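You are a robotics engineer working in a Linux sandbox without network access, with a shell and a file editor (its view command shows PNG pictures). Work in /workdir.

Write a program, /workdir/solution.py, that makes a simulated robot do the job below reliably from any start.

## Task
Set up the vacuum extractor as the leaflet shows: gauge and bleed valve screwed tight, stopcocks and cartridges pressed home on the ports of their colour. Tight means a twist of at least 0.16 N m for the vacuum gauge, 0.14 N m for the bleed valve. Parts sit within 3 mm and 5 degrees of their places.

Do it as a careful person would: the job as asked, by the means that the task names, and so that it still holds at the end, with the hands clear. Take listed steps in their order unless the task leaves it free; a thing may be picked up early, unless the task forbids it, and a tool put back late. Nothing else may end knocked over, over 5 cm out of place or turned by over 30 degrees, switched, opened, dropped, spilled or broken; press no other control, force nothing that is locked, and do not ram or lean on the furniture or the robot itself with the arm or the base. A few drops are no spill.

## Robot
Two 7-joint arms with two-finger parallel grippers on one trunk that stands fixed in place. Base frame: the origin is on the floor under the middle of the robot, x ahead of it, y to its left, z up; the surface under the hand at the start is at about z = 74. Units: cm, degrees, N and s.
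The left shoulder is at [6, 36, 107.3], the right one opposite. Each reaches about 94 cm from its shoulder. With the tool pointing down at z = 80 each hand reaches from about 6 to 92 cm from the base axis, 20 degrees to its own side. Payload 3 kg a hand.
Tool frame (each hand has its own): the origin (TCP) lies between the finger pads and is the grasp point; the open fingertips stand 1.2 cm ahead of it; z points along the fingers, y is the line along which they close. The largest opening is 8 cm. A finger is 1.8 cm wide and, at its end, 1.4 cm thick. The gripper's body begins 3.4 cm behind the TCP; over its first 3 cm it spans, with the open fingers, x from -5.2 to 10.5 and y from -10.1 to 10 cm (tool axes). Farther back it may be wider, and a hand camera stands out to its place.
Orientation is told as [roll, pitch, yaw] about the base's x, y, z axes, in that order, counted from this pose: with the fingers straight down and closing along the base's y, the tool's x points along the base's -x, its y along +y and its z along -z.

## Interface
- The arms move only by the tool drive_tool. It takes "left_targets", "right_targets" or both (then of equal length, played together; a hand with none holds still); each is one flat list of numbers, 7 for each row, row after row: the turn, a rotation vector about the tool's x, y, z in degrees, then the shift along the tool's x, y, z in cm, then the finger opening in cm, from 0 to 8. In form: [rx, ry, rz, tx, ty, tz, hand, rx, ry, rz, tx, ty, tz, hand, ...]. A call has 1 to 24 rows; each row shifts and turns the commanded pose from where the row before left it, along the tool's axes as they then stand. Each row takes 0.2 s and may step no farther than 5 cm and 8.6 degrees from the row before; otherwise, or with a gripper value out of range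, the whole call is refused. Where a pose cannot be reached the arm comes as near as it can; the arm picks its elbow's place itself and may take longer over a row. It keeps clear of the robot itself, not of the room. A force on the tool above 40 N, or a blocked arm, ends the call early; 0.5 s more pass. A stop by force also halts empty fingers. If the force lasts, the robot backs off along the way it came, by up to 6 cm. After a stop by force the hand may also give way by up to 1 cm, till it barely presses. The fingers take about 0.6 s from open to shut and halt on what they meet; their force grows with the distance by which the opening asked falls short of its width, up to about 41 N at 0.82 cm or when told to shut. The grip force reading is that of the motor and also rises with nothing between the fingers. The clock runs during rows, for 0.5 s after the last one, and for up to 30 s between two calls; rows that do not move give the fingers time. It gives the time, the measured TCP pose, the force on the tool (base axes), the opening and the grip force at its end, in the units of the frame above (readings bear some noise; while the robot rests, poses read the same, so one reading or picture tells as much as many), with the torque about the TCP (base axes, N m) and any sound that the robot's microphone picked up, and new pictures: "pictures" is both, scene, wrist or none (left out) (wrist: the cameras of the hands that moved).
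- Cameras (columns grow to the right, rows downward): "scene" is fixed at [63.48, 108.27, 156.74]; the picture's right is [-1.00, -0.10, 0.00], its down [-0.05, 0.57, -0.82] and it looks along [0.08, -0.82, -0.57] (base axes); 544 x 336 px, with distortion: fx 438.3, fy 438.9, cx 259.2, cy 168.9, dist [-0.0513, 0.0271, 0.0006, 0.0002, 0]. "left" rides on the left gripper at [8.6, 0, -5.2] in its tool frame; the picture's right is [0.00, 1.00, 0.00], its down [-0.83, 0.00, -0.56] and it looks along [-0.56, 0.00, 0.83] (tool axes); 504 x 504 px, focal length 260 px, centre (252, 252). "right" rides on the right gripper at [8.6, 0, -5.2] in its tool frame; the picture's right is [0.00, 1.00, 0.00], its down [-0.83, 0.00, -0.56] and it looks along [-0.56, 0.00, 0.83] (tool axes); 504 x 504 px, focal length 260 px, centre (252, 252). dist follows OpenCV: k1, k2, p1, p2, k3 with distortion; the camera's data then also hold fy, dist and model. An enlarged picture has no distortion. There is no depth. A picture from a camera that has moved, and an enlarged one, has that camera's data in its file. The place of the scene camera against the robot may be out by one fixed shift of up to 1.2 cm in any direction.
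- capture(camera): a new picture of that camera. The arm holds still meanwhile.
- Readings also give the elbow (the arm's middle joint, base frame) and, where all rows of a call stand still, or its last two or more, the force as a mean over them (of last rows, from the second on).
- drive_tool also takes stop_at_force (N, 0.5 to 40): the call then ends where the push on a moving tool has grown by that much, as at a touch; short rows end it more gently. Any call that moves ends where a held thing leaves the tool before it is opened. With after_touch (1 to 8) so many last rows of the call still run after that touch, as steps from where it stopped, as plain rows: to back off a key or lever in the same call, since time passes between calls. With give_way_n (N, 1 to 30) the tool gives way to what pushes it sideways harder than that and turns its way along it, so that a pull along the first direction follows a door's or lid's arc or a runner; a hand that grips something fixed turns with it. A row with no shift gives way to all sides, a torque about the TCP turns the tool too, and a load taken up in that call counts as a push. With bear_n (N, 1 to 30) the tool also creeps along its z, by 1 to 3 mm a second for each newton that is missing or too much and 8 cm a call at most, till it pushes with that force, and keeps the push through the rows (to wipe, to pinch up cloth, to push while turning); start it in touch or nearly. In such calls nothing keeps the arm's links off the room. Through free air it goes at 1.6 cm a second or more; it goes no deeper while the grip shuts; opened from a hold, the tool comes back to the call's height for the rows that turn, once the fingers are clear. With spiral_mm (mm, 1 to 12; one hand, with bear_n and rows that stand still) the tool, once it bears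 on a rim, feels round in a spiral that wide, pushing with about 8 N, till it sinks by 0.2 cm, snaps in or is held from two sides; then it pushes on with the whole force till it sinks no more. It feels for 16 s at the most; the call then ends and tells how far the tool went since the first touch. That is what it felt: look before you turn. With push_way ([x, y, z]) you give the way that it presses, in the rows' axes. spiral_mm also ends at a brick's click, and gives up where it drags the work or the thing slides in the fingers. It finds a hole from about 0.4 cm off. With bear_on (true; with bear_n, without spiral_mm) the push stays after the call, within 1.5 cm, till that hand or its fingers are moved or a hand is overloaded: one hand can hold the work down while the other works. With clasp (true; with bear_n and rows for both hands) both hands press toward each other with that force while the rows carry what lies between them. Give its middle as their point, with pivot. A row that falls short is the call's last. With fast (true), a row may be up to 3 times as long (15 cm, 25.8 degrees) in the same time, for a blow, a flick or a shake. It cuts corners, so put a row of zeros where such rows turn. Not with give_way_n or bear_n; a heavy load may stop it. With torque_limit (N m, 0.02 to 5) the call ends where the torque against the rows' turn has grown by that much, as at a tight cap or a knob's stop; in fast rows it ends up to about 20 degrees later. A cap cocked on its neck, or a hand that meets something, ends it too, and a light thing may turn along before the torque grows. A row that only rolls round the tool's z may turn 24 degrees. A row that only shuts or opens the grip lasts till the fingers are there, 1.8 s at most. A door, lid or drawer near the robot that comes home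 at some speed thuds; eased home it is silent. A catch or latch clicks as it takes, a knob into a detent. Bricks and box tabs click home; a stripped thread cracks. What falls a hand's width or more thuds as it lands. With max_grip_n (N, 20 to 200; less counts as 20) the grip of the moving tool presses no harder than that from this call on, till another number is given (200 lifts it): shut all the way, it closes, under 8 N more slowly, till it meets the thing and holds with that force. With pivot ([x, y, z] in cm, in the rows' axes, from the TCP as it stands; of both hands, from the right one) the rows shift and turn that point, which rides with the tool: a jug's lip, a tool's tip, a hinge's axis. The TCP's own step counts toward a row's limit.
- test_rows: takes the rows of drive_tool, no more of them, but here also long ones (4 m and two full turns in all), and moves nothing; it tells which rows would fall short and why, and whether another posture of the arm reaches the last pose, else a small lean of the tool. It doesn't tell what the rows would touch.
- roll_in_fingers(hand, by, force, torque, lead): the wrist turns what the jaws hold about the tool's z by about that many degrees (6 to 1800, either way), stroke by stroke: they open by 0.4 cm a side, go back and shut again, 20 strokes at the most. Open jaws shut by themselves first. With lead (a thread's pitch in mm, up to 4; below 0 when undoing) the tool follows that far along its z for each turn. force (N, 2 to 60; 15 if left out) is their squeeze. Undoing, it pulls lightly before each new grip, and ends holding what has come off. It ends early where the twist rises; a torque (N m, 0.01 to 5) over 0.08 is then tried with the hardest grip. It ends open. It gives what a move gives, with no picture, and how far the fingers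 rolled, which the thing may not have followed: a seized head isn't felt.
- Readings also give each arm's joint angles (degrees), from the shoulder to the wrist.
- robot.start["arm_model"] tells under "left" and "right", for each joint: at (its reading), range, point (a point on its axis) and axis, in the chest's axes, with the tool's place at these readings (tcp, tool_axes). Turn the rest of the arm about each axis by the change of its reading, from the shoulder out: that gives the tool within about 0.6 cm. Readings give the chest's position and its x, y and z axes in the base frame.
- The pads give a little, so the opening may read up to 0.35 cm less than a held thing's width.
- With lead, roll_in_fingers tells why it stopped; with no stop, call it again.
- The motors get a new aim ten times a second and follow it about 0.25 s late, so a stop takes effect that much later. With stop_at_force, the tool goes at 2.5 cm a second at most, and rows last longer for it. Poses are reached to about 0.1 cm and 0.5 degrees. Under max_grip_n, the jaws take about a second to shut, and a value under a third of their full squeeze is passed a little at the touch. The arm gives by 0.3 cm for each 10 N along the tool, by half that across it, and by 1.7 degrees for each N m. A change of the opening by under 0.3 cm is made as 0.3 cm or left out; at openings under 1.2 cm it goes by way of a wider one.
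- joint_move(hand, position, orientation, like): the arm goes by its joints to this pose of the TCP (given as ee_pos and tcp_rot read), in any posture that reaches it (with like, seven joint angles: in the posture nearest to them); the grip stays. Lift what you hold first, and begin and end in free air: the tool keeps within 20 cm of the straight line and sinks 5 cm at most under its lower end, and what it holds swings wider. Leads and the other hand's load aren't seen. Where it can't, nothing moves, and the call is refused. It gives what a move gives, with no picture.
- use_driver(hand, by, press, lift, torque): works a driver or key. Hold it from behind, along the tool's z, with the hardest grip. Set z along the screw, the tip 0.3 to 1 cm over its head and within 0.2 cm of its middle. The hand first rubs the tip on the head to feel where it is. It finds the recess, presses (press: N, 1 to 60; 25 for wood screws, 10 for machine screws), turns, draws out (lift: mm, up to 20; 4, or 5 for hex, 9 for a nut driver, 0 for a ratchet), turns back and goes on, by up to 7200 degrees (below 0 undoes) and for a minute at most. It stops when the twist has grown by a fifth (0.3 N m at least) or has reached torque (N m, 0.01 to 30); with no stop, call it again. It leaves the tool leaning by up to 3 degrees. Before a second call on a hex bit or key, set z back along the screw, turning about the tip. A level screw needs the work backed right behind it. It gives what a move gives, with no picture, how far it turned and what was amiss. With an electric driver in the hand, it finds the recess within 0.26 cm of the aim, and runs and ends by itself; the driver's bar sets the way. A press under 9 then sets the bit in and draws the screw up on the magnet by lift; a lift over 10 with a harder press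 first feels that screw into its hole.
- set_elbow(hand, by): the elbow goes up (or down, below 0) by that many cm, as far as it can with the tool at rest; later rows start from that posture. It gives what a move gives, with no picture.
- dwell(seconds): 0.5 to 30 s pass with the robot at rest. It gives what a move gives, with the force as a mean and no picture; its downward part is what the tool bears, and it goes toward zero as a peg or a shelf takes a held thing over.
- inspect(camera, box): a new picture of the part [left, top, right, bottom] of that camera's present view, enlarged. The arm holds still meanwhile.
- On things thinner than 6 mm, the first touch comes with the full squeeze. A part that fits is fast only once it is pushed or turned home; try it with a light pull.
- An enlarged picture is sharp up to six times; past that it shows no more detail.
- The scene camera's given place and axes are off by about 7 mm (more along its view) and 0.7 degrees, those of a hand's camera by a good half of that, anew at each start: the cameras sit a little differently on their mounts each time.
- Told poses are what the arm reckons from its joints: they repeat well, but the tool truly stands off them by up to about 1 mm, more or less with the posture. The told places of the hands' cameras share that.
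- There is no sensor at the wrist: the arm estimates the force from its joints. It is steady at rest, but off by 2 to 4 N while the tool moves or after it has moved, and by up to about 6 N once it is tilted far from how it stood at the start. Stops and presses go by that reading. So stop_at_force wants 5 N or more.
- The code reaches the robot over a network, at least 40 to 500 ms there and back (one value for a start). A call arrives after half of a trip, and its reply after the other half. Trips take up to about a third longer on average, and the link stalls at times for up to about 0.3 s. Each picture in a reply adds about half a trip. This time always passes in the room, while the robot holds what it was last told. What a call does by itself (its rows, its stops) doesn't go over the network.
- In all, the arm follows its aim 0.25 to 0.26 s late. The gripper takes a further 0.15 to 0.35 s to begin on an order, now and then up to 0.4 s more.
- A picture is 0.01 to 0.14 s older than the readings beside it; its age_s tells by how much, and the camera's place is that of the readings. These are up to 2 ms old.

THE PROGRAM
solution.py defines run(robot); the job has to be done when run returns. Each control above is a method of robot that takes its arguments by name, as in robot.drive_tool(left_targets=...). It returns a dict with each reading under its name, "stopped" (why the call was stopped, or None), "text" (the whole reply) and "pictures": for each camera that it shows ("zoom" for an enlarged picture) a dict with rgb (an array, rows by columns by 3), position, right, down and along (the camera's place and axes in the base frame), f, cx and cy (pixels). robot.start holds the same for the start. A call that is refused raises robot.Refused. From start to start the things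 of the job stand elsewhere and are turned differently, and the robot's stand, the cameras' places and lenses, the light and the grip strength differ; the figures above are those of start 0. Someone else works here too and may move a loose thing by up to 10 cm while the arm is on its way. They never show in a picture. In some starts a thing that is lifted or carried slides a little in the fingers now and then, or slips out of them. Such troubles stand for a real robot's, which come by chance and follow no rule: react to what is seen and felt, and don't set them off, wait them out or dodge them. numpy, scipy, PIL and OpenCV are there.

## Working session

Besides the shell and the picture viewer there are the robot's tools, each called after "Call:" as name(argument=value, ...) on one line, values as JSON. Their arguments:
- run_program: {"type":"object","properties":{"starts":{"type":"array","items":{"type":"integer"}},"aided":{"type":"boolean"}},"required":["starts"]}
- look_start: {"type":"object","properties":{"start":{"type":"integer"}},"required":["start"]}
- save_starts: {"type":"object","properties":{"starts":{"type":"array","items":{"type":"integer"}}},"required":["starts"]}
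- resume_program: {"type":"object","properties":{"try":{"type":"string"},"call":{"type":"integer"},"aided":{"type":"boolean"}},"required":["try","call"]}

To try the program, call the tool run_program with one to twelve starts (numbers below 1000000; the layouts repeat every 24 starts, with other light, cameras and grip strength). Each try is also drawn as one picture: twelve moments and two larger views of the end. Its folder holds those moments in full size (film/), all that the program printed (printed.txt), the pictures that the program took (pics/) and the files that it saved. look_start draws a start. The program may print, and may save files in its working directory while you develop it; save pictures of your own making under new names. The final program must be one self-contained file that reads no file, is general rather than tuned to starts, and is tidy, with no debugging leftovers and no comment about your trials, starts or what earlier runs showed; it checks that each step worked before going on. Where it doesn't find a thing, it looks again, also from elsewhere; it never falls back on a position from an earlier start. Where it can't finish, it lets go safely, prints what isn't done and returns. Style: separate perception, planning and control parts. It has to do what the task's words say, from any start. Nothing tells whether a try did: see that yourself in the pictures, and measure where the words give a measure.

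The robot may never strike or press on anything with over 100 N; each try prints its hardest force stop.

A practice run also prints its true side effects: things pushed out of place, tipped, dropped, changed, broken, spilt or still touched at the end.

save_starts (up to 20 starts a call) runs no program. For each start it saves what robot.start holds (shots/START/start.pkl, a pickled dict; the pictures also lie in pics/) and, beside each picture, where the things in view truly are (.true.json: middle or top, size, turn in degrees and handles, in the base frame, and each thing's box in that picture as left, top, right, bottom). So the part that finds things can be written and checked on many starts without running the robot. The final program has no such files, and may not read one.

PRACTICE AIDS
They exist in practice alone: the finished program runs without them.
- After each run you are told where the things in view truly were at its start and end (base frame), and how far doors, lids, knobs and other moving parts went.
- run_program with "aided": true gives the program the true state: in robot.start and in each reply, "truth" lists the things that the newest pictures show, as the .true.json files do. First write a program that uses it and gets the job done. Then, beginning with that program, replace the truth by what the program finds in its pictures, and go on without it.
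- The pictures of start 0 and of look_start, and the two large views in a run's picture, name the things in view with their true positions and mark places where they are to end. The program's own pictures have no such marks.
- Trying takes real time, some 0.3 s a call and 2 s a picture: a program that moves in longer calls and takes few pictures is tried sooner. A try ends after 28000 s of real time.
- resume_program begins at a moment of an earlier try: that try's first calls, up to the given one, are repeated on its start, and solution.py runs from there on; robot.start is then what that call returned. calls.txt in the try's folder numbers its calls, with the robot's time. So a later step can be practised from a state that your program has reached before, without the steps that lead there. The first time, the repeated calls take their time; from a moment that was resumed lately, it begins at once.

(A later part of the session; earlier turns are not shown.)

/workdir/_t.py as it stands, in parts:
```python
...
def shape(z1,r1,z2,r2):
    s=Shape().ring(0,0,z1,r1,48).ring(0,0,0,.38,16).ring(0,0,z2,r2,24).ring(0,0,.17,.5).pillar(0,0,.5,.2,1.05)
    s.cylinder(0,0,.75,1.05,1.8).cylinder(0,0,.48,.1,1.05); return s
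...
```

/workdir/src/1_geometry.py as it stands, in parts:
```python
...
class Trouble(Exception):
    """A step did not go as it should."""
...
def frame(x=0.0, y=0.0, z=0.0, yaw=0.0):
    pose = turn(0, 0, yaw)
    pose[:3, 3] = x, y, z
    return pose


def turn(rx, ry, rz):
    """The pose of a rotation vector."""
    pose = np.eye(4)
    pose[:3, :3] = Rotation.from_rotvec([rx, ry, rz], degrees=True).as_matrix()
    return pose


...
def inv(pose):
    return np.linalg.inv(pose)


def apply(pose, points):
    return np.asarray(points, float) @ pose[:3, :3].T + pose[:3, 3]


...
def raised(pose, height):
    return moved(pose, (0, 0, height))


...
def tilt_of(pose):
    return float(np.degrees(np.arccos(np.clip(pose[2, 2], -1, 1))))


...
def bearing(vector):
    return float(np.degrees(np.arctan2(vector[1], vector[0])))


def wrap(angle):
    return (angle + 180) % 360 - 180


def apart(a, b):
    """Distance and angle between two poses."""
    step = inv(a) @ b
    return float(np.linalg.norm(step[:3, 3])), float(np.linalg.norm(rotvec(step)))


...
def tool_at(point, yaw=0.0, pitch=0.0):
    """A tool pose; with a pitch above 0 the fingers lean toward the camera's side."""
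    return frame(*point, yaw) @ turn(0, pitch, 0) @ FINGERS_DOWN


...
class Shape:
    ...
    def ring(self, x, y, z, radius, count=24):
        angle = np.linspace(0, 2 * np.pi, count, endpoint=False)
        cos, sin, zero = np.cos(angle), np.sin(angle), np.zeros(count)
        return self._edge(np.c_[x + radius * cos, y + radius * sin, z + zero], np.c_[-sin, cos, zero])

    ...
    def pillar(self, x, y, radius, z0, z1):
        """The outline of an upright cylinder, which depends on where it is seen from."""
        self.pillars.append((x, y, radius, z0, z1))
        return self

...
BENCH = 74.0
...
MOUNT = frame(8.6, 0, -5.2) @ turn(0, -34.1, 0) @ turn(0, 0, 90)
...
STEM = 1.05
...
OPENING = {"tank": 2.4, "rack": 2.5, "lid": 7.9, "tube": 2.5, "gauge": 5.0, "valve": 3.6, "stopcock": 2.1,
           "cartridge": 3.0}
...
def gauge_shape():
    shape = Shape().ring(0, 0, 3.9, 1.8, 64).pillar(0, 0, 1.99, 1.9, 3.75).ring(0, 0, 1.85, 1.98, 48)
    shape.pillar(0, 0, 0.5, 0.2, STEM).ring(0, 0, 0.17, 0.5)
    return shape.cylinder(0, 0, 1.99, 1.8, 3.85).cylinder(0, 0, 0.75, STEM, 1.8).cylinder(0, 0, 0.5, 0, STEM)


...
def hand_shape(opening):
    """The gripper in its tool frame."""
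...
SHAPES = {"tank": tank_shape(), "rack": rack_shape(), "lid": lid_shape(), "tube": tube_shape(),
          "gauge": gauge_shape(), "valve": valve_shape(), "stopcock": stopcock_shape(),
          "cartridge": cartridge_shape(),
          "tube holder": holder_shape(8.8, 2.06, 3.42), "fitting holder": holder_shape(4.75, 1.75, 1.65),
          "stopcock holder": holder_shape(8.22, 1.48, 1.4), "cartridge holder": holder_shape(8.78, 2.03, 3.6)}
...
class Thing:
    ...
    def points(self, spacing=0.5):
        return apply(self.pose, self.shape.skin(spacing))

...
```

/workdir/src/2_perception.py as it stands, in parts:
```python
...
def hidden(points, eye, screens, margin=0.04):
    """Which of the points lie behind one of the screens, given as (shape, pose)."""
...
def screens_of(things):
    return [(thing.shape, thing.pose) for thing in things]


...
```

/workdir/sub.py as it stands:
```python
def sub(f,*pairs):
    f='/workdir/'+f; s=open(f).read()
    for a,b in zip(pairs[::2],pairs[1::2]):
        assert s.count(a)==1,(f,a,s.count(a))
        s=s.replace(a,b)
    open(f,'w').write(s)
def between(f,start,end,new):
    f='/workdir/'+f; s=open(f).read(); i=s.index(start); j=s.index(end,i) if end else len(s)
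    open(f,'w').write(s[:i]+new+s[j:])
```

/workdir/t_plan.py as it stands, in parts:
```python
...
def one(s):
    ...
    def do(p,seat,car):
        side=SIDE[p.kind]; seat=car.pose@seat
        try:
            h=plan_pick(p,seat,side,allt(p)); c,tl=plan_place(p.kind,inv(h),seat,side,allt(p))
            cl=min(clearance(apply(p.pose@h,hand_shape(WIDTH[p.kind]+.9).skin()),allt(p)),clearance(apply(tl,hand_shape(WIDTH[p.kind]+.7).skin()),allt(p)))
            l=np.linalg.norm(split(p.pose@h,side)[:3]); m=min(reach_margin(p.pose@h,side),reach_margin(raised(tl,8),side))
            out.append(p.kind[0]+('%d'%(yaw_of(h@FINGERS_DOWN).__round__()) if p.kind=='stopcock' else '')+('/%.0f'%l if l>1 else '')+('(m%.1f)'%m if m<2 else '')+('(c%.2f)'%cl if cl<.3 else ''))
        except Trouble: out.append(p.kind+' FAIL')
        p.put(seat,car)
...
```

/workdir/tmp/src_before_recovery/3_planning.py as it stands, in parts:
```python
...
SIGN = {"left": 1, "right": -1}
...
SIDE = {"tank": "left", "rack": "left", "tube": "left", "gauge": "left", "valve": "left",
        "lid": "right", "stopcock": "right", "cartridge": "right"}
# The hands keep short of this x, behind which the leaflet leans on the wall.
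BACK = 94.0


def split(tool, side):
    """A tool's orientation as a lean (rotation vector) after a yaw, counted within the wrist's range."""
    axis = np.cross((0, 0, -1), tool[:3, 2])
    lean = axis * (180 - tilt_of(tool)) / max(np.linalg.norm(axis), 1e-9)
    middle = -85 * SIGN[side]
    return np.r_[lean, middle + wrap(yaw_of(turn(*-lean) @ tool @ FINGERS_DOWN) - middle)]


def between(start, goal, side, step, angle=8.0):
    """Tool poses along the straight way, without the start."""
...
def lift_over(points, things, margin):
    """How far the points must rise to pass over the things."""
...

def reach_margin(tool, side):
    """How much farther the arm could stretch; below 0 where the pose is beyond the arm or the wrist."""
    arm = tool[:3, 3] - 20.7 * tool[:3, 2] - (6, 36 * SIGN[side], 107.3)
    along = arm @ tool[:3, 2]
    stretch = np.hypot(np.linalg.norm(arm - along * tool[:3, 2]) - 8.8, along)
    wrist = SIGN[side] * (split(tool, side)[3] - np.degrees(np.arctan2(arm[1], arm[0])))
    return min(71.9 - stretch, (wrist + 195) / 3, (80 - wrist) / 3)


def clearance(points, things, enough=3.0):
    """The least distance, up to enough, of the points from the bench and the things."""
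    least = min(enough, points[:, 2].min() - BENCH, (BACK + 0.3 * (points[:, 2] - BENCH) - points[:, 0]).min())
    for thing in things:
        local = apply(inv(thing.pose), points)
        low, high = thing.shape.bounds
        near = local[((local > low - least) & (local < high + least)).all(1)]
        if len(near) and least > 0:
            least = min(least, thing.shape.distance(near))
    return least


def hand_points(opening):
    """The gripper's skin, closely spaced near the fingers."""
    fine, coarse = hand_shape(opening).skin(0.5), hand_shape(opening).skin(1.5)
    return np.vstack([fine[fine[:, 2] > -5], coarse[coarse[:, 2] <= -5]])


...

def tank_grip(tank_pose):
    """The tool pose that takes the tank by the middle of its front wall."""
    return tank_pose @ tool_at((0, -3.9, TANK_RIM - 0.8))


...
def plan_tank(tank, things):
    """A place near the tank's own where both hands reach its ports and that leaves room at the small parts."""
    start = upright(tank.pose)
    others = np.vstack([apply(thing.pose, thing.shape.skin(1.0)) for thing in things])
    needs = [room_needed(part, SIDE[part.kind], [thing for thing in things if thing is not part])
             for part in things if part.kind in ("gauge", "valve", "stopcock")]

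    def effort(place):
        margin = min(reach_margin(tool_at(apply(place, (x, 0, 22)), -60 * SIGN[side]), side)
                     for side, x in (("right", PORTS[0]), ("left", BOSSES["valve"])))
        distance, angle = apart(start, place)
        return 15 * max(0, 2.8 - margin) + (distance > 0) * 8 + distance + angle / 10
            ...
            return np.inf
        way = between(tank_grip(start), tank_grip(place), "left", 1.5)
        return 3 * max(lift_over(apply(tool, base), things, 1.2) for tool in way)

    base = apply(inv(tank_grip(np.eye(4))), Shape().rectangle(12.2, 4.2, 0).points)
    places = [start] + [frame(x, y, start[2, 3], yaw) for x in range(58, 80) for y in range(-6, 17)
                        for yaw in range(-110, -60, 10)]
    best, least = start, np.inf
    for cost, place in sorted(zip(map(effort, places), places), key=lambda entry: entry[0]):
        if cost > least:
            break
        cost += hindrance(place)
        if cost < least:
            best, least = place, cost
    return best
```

```bash
cd /workdir && cat > _e.py <<'E'
from sub import *
sub('src/1_geometry.py',
'''    shape.pillar(0, 0, 0.5, 0.2, STEM).ring(0, 0, 0.17, 0.5)
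''','''    shape.ring(0, 0, 1.8, 1.8, 48).ring(0, 0, 1.6, 0.8)
    shape.pillar(0, 0, 0.5, 0.2, STEM).ring(0, 0, 0.17, 0.5).ring(0, 0, 0, 0.38, 16)
''')
sub('src/3_planning.py',
'''# The hands keep short of this x, behind which the leaflet leans on the wall.
BACK = 94.0
''','''SHOULDER = {side: np.array([6, 36 * sign, 107.3]) for side, sign in SIGN.items()}
''')
between('src/3_planning.py','def reach_margin(','def clearance(','''def wrist_points(tool, side):
    """The wrist's middle, and the end of the forearm, which stands off it toward the shoulder."""
    wrist = apply(tool, (0, 0, -20.7))
    aside = np.cross(tool[:3, 2], np.cross(SHOULDER[side] - wrist, tool[:3, 2]))
    return np.array([wrist, wrist + 8.8 * aside / np.linalg.norm(aside)])


def reach_margin(tool, side):
    """How much farther the arm could stretch; below 0 where the pose is beyond the arm or the wrist."""
    wrist, forearm = wrist_points(tool, side) - SHOULDER[side]
    roll = SIGN[side] * (split(tool, side)[3] - bearing(wrist))
    most_lean = min(69, 47 + abs(wrap(bearing(tool[:, 2]) - bearing(wrist))) / 2)
    return min(71.9 - np.linalg.norm(forearm), (roll + 195) / 3, (80 - roll) / 3, (most_lean - 180 + tilt_of(tool)) / 3)


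''')
between('src/3_planning.py','def hand_points(','def tank_grip(','''@lru_cache
def hand_points(opening):
    """The gripper's skin, closely spaced near the fingers."""
    fine, coarse = hand_shape(opening).skin(0.5), hand_shape(opening).skin(1.5)
    return np.vstack([fine[fine[:, 2] > -5], coarse[coarse[:, 2] <= -5]])


def pose_cost(tool, side, opening, things, rise=8):
    """How ill suited a tool pose is, with the way up from it; infinite where it is no option."""
    margin = min(reach_margin(tool, side), reach_margin(raised(tool, rise), side))
    if margin < 0.8:
        return np.inf
    room = clearance(apply(tool, hand_points(opening)), things, 1.0)
    if room < 0.12 or clearance(wrist_points(tool, side), things, 7) < 6.5:
        return np.inf
    return 1 / room + 2 * max(0, 3.5 - margin) + abs(split(tool, side)[3] + 60 * SIGN[side]) / 200


def cheapest(options):
    """Of tuples that begin with a cost, the one with the least."""
    return min(options, key=lambda option: option[0], default=(np.inf, None))


def feasible(options):
    """Of tuples that begin with a cost, those where it is finite; the cheapest first."""
    return sorted((option for option in options if option[0] < np.inf), key=lambda option: option[0])


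# For each part: the height of the TCP over its foot, the yaws of the hand against it, and whether it may lean.
# A stopcock turns between the pads unless they meet a pair of its six flats.
ANY_YAW = range(0, 360, 10)
GRIPS = {"rack": (9.4, (90, 270), False), "lid": (4.72, (90, 270), False),
         "tube": (9.55, ANY_YAW, True), "gauge": (3.1, ANY_YAW, False), "valve": (3.25, ANY_YAW, False),
         "stopcock": (4.08, range(0, 360, 60), False), "cartridge": (6.2, ANY_YAW, True)}
LONG = ("rack", "lid")
# These sit alike however they are turned about their axis.
ROUND = ("tube", "valve", "cartridge")


def plan_place(kind, grip, spot, side, things, any_spin=False):
    """The cost and the tool pose that put a part, held at grip (in the tool frame), on a spot."""
    tools = [spot @ turn(0, 0, spin) @ inv(grip) for spin in (ANY_YAW if any_spin or kind in ROUND else (0,))]
    return cheapest((pose_cost(tool, side, OPENING[kind], things), tool) for tool in tools)


def mishaps(part, hold):
    """A cost for a hold that is like those that have failed on the part."""
    return 4 * sum(distance < 1 and angle < 25 for distance, angle in (apart(hold, bad) for bad in part.bad_holds))


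def pick_options(part, side, things):
    """The cost and the tool pose, in the part's frame, of each way to take a standing part; the best first."""
    height, yaws, may_lean = GRIPS[part.kind]
    options = []
    for lean, yaw in itertools.product((0, 10, -10, 20, -20, 30, -30) if may_lean else (0,), yaws):
        hold = tool_at((0, 0, height), yaw, lean)
        cost = pose_cost(part.pose @ hold, side, OPENING[part.kind], things)
        options.append((cost + max(lean, -1.5 * lean) / 5 + mishaps(part, hold), hold))
    return feasible(options)


def plan_pick(part, spot, side, things):
    """The tool pose, in the part's frame, from which the part can be taken and put on the spot."""
    least, best, placing = np.inf, None, {}
    for cost, hold in pick_options(part, side, things):
        if cost > least:
            break
        key = (hold[2] if part.kind in ROUND else hold).round(3).tobytes()
        if key not in placing:
            placing[key] = plan_place(part.kind, inv(hold), spot, side, things)[0]
        if cost + placing[key] < least:
            least, best = cost + placing[key], hold
    if best is None:
        raise Trouble(f"no room or reach to take the {part} to its place")
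    return best


def corner_first(mouth, side):
    """Poses that lead a long part into the tank along two walls, first with the corner nearest the shoulder."""
    mirror = np.diag([-SIGN[side], -1, 1, 1])
    corner = frame(11.4, 3.5, 0)
    stages = ((-0.3, -0.3, 0.6, -7, 3), (-0.3, -0.3, -0.45, -7, 3), (0.22, -0.3, -0.45, -7, 3),
              (0.22, -0.3, -0.45, -7, 0), (0.22, 0.2, -0.45, -7, 0), (0.22, 0.2, -0.45, 0, 0),
              (0.22, 0.2, -0.6, 0, 0), (0, 0, -1.0, 0, 0))
    return [mouth @ mirror @ frame(x, y, z) @ corner @ turn(roll, pitch, 0) @ inv(corner) @ mirror
            for x, y, z, roll, pitch in stages]


''')
sub('src/3_planning.py',
'''    others = np.vstack([apply(thing.pose, thing.shape.skin(1.0)) for thing in things])''','''    others = np.vstack([thing.points(1.0) for thing in things])''',
'''    for cost, place in sorted(zip(map(effort, places), places), key=lambda entry: entry[0]):''','''    for cost, place in feasible(zip(map(effort, places), places)):''')
open('src/3_planning.py','a').write('''

def plan_views(points, side, things):
    """Two tool poses, well apart, from which the hand's camera sees most of the points."""
    middle, hand = points.mean(0), hand_shape(3.0)
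    inward = (SHOULDER[side] - middle) * (1, 1, 0) / np.linalg.norm((SHOULDER[side] - middle)[:2])
    options = []
    for yaw, back, pitch in itertools.product(range(0, 360, 30), (0, 6, 12, 18), (0, -20, 20)):
        tool = tool_at(middle + back * inward + (0, 0, 13), yaw, pitch)
        tool = raised(tool, lift_over(apply(tool, hand_points(3.0)), things, 2))
        if reach_margin(tool, side) > 1.5:
            camera = tool @ MOUNT
            local = apply(inv(camera), points)
            seen = (np.abs(local[:, :2]) < 0.85 * local[:, 2:]).all(1)
            seen &= ~hidden(points, camera[:3, 3], [(hand, tool), *screens_of(things)], 0.3)
            options.append((np.linalg.norm(local.mean(0)) / 100 + abs(pitch) / 600 - seen.mean(), tool))
    first = cheapest(options)[1]
    second = cheapest(option for option in options if apart(option[1] @ MOUNT, first @ MOUNT)[0] > 11)[1]
    if second is None:
        raise Trouble(f"the {side} hand cannot look there")
    return first, second


# The heights on a fallen part's axis at which the pads may close.
STATIONS = {"tube": (8.4, 6.5, 9.3, 4, 1), "gauge": (2.85, 1.95), "valve": (2.85, 1.85), "stopcock": (2.6, 1.75),
            "cartridge": (5.9, 3.7, 1.6)}


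def between_pads(points):
    """The middle and the width, along the tool's y, of those points (tool frame) that closing fingers meet."""
    met = points[(np.abs(points[:, 0]) < 1.05) & (np.abs(points[:, 2] - 0.3) < 1.0), 1]
    return ((met.max() + met.min()) / 2, np.ptp(met)) if len(met) else (0, 0)


def fallen_options(part, side, things, skews):
    """Cost, tool pose and opening of each way to take a fallen part, with the hand skewed against it."""
    skin, options = part.points(0.25), []
    for station, skew, pitch in itertools.product(STATIONS[part.kind], skews, (0, 15, 27, -15, -27, -36, -45, -54)):
        point = apply(part.pose, (0, 0, station))
        for aside in (0, 0.55, -0.55):
            tool = tool_at(point, bearing(part.pose[:, 2]) + skew, pitch) @ frame(aside, 0, -0.2)
            tool = raised(tool, max(0, BENCH + 0.15 - apply(tool, hand_points(3.0))[:, 2].min()))
            x, _, z = apply(inv(tool), point)
            middle, width = between_pads(apply(inv(tool), skin))
            if abs(x) < 0.85 and z < 1.0 and 0 < width < 7.5:
                tool, opening = tool @ frame(0, middle), min(8, np.ceil(4 * width + 3) / 4)
                cost = pose_cost(tool, side, opening, [*things, part], 5) + mishaps(part, inv(part.pose) @ tool)
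                options.append((cost + abs(aside) + abs(station - STATIONS[part.kind][0]) / 4, tool, opening))
                if cost < np.inf:
                    break
    return feasible(options)


def plan_stand(kind, grip, slots, side, things):
    """The cost and the slot in which a held part is best stood up."""
    return cheapest((plan_place(kind, grip, slot.base.pose @ slot.spot, side, things, True)[0], slot) for slot in slots)


def laying_pitch(kind, grip):
    """The hand's pitch for putting a held part on the bench, the TCP's height there, and how ill the part then lies."""
    body = apply(grip, SHAPES[kind].skin())
    options = []
    for pitch in range(-55, 56):
        tool = tool_at((0, 0, 0), 0, pitch)
        part, hand = (apply(tool, points)[:, 2].min() for points in (body, hand_points(3.0)))
        misfit = abs(tilt_of(tool @ grip) - (0 if kind in LONG else 90)) + abs(pitch) / 50
        options.append((misfit + 40 * max(0, part - hand), pitch, BENCH + max(0.03 - part, 0.15 - hand)))
    return cheapest(options)


def plan_lay(kind, grip, side, things):
    """The tool pose that puts a held part on a clear patch of the bench, so that its own hand can take it well."""
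    _, pitch, z = laying_pitch(kind, grip)
    spots = [np.array([x, y * SIGN[SIDE[kind]], z]) for x in range(60, 78, 3) for y in range(-6, 43, 3)]
    spots = feasible((spot[0] / 10 - clearance(spot[None] + (0, 0, 14), [], 0) - room_at(spot, things), spot)
                     for spot in spots if reach_margin(tool_at(spot, -60 * SIGN[side]), side) > 3)
    options = []
    for (cost, spot), yaw in itertools.product(spots[:12], range(0, 360, 20)):
        tool = tool_at(spot, yaw, pitch)
        pose = tool @ grip
        if clearance(raised(pose, 2)[:3, 3] + SHAPES[kind].skin(1.0) @ pose[:3, :3].T, things) > 1.5:
            again = tool if kind in LONG else tool_at(spot + (0, 0, 1), bearing(-pose[:, 2]), 27)
            cost += pose_cost(tool, side, 8.0, things) + pose_cost(again, SIDE[kind], 8.0, things)
            options.append((cost, tool))
    if not feasible(options):
        raise Trouble(f"no clear patch for the {kind}")
    return cheapest(options)[1]


def room_at(spot, things):
    """The level distance, up to 14 cm, from a spot to the nearest thing."""
    return min([14, *(np.linalg.norm((thing.points(1.5) - spot)[:, :2], axis=1).min() for thing in things)])


def plan_rescue(part, slots, things):
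    """Side, tool pose and opening with which to take a fallen part: to stand it up, or else to lay it down better."""
    own = SIDE[part.kind]
    on_end = abs(part.pose[2, 2]) > 0.97
    square = range(0, 360, 20) if on_end else (0, 180)
    oblique = () if on_end else (25, 50, 90, 130, 155, 205, 230, 270, 310, 335)
    for side in sorted(SIGN, key=lambda side: side != own):
        options = fallen_options(part, side, things, square)
        standing_up = feasible((cost + plan_stand(part.kind, inv(tool) @ part.pose, slots, side, things)[0], tool, opening)
                               for cost, tool, opening in options[:30] if (inv(tool) @ part.pose)[2, 2] < -0.35)
        laying = feasible((cost + laying_pitch(part.kind, inv(tool) @ part.pose)[0] / 5, tool, opening)
                          for cost, tool, opening in (options or fallen_options(part, side, things, oblique))[:60])
        if standing_up or laying:
            return side, *(standing_up or laying)[0][1:]
    raise Trouble(f"the {part} lies where no hand can take it")
''')
sub('src/3_planning.py',' - clearance(spot[None] + (0, 0, 14), [], 0) - room_at',' - room_at',
'clearance(raised(pose, 2)[:3, 3] + SHAPES[kind].skin(1.0) @ pose[:3, :3].T, things) > 1.5','room_at(spot, things) > 4 and clearance(apply(raised(pose, 1.2), SHAPES[kind].skin(1.0)), things) > 1')
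sub('src/3_planning.py','room_at(spot, things) > 4 and ','')
E
python _e.py && python - <<'E'
from sub import *
sub('t_plan.py','c,tl=plan_place(p.kind,inv(h),seat,side,allt(p))','c,tl=plan_place(p.kind,inv(h),seat,side,allt(p))','Pool(4)','Pool(2)')
E
time OMP_NUM_THREADS=1 python t_plan.py
```

```text
0 T(69 2 -90 d2 m2.9) r t t t t/10 T(69 2 -90 d0 m2.9) l g v s180(c0.24) s180 s-120 s180(c0.24) c/10 c/10 c/10 c/10 12s
1 T(79 7 -98 d0 m-9.0) r t t/10 t/10 t/20 T(60 8 -80 d19 m6.9) l g v s180 s60 s180 s180(c0.24) c/10 c/10 c/10 c/10 24s
2 T(64 4 -110 d12 m4.1) r t t t t T(64 4 -110 d0 m4.1) l g v s180(c0.24) s180 s120 s180(c0.24) c/20 c/10 c/20 c/10 10s
3 T(65 10 -70 d10 m3.0) r t t t/10 t/10 T(65 10 -70 d0 m3.0) l g v s180(c0.24) s120 s180 s180(c0.24) c/10 c/10 c c 13s
4 T(68 3 -80 d10 m3.0) r t t t t T(68 3 -80 d0 m3.0) l g v s180(c0.24) s180 s60 s180 c/10 c c/10 c 13s
5 T(66 4 -110 d10 m2.5) r t t t t T(65 4 -110 d1 m3.3) l g v s180(c0.24) s120 s120 s180(c0.24) c/10 c/20 c/10 c/20 14s
6 T(68 5 -80 d8 m2.9) r t/10 t/10 t/10 t/10 T(68 5 -80 d0 m2.9) l g v s180(c0.24) s180 s120 s180(c0.24) c/10 c/30 c/10 c/20 13s
7 T(68 6 -70 d2 m3.3) r t/10 t/10 t/10 t/10 T(68 6 -70 d0 m3.3) l g v s180(c0.24) s60 s120 s180(c0.24) c/10 c/10 c c 8s
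8 T(69 2 -90 d8 m2.9) r t t t t/10 T(69 2 -90 d0 m2.9) l g v s180(c0.24) s120 s60 s180(c0.24) c/10 c c/10 c 9s
9 T(68 5 -80 d5 m2.9) r t t t t T(68 5 -80 d0 m2.9) l g v s180(c0.24) s180 s180(c0.24) s180 c/10 c c c 12s
10 T(67 8 -70 d11 m2.8) r t t t t/10 T(67 8 -70 d0 m2.8) l g v s180 s120 s120 s180(c0.24) c/10 c/10 c/20 c/10 10s
11 T(68 5 -70 d12 m2.9) r t t t t T(68 5 -70 d0 m2.9) l g v s180 s180 s180 s180 c/10 c/20 c c/10 8s
12 T(67 2 -110 d13 m2.9) r t/10 t/10 t/10 t/20 T(67 2 -110 d0 m2.9) l g v s180 s180 s180(c0.24) s180 c/10 c c/10 c 11s
13 T(75 2 -90 d2 m-2.1) r t t t/10 t/10 T(58 13 -90 d20 m3.9) l g v s180 s120 s120 s180(c0.24) c c/20 c c/10 25s
14 T(63 5 -110 d15 m4.3) r t/10 t/10 t/10 t/10 T(63 5 -110 d0 m4.3) l g v s180 s180 s180 s180 c c c c 14s
15 T(68 2 -100 d4 m2.8) r t t t/10 t/10 T(68 2 -100 d0 m2.8) l g v s180(c0.24) s120 s180 s180(c0.24) c/10 c/30(m1.1) c/10 c/30 11s
16 T(66 9 -70 d7 m2.9) r t t t/10 t/10 T(66 9 -70 d0 m2.9) l g v s180(c0.24) s180 s180 s180 c/30 c/10 c/30 c/20 8s
17 T(67 5 -70 d8 m3.7) r t t t t T(67 5 -70 d0 m3.7) l g v s180(c0.24) s120 s180 s180(c0.24) c c c c 10s
18 T(68 3 -80 d9 m3.0) r t t t/10 t/10 T(68 3 -80 d0 m3.0) l g v s180 s120 s120 s180 c/10 c/20(m1.6) c/10 c/20 8s
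19 T(68 5 -80 d4 m2.9) r t t t t T(68 5 -80 d0 m2.9) l g v s180(c0.24) s180 s60 s180(c0.24) c/10 c/10 c/10 c/10 11s
20 T(68 5 -80 d10 m2.9) r t/10 t/10 t/10 t/20 T(68 5 -80 d0 m2.9) l g v s180(c0.24) s120 s60 s180(c0.24) c/10 c c c 10s
21 T(64 6 -110 d8 m2.9) r t t t/10 t/20 T(64 6 -110 d0 m2.9) l g v s180 s180 s180 s180 c/10 c/30(m1.9) c c/20 10s
22 T(68 5 -70 d8 m2.9) r t t t t/10 T(68 5 -70 d0 m2.9) l g v s180 s120 s120 s180(c0.24) c/20 c/20(m1.5) c/10 c/20 8s
23 T(68 5 -70 d11 m2.9) r t t t t/10 T(68 5 -70 d0 m2.9) l g v s180 s120 s180 s180(c0.24) c/10 c/30 c/10 c/20 8s
real	2m26.547s
user	4m37.678s
sys	0m0.186s
```

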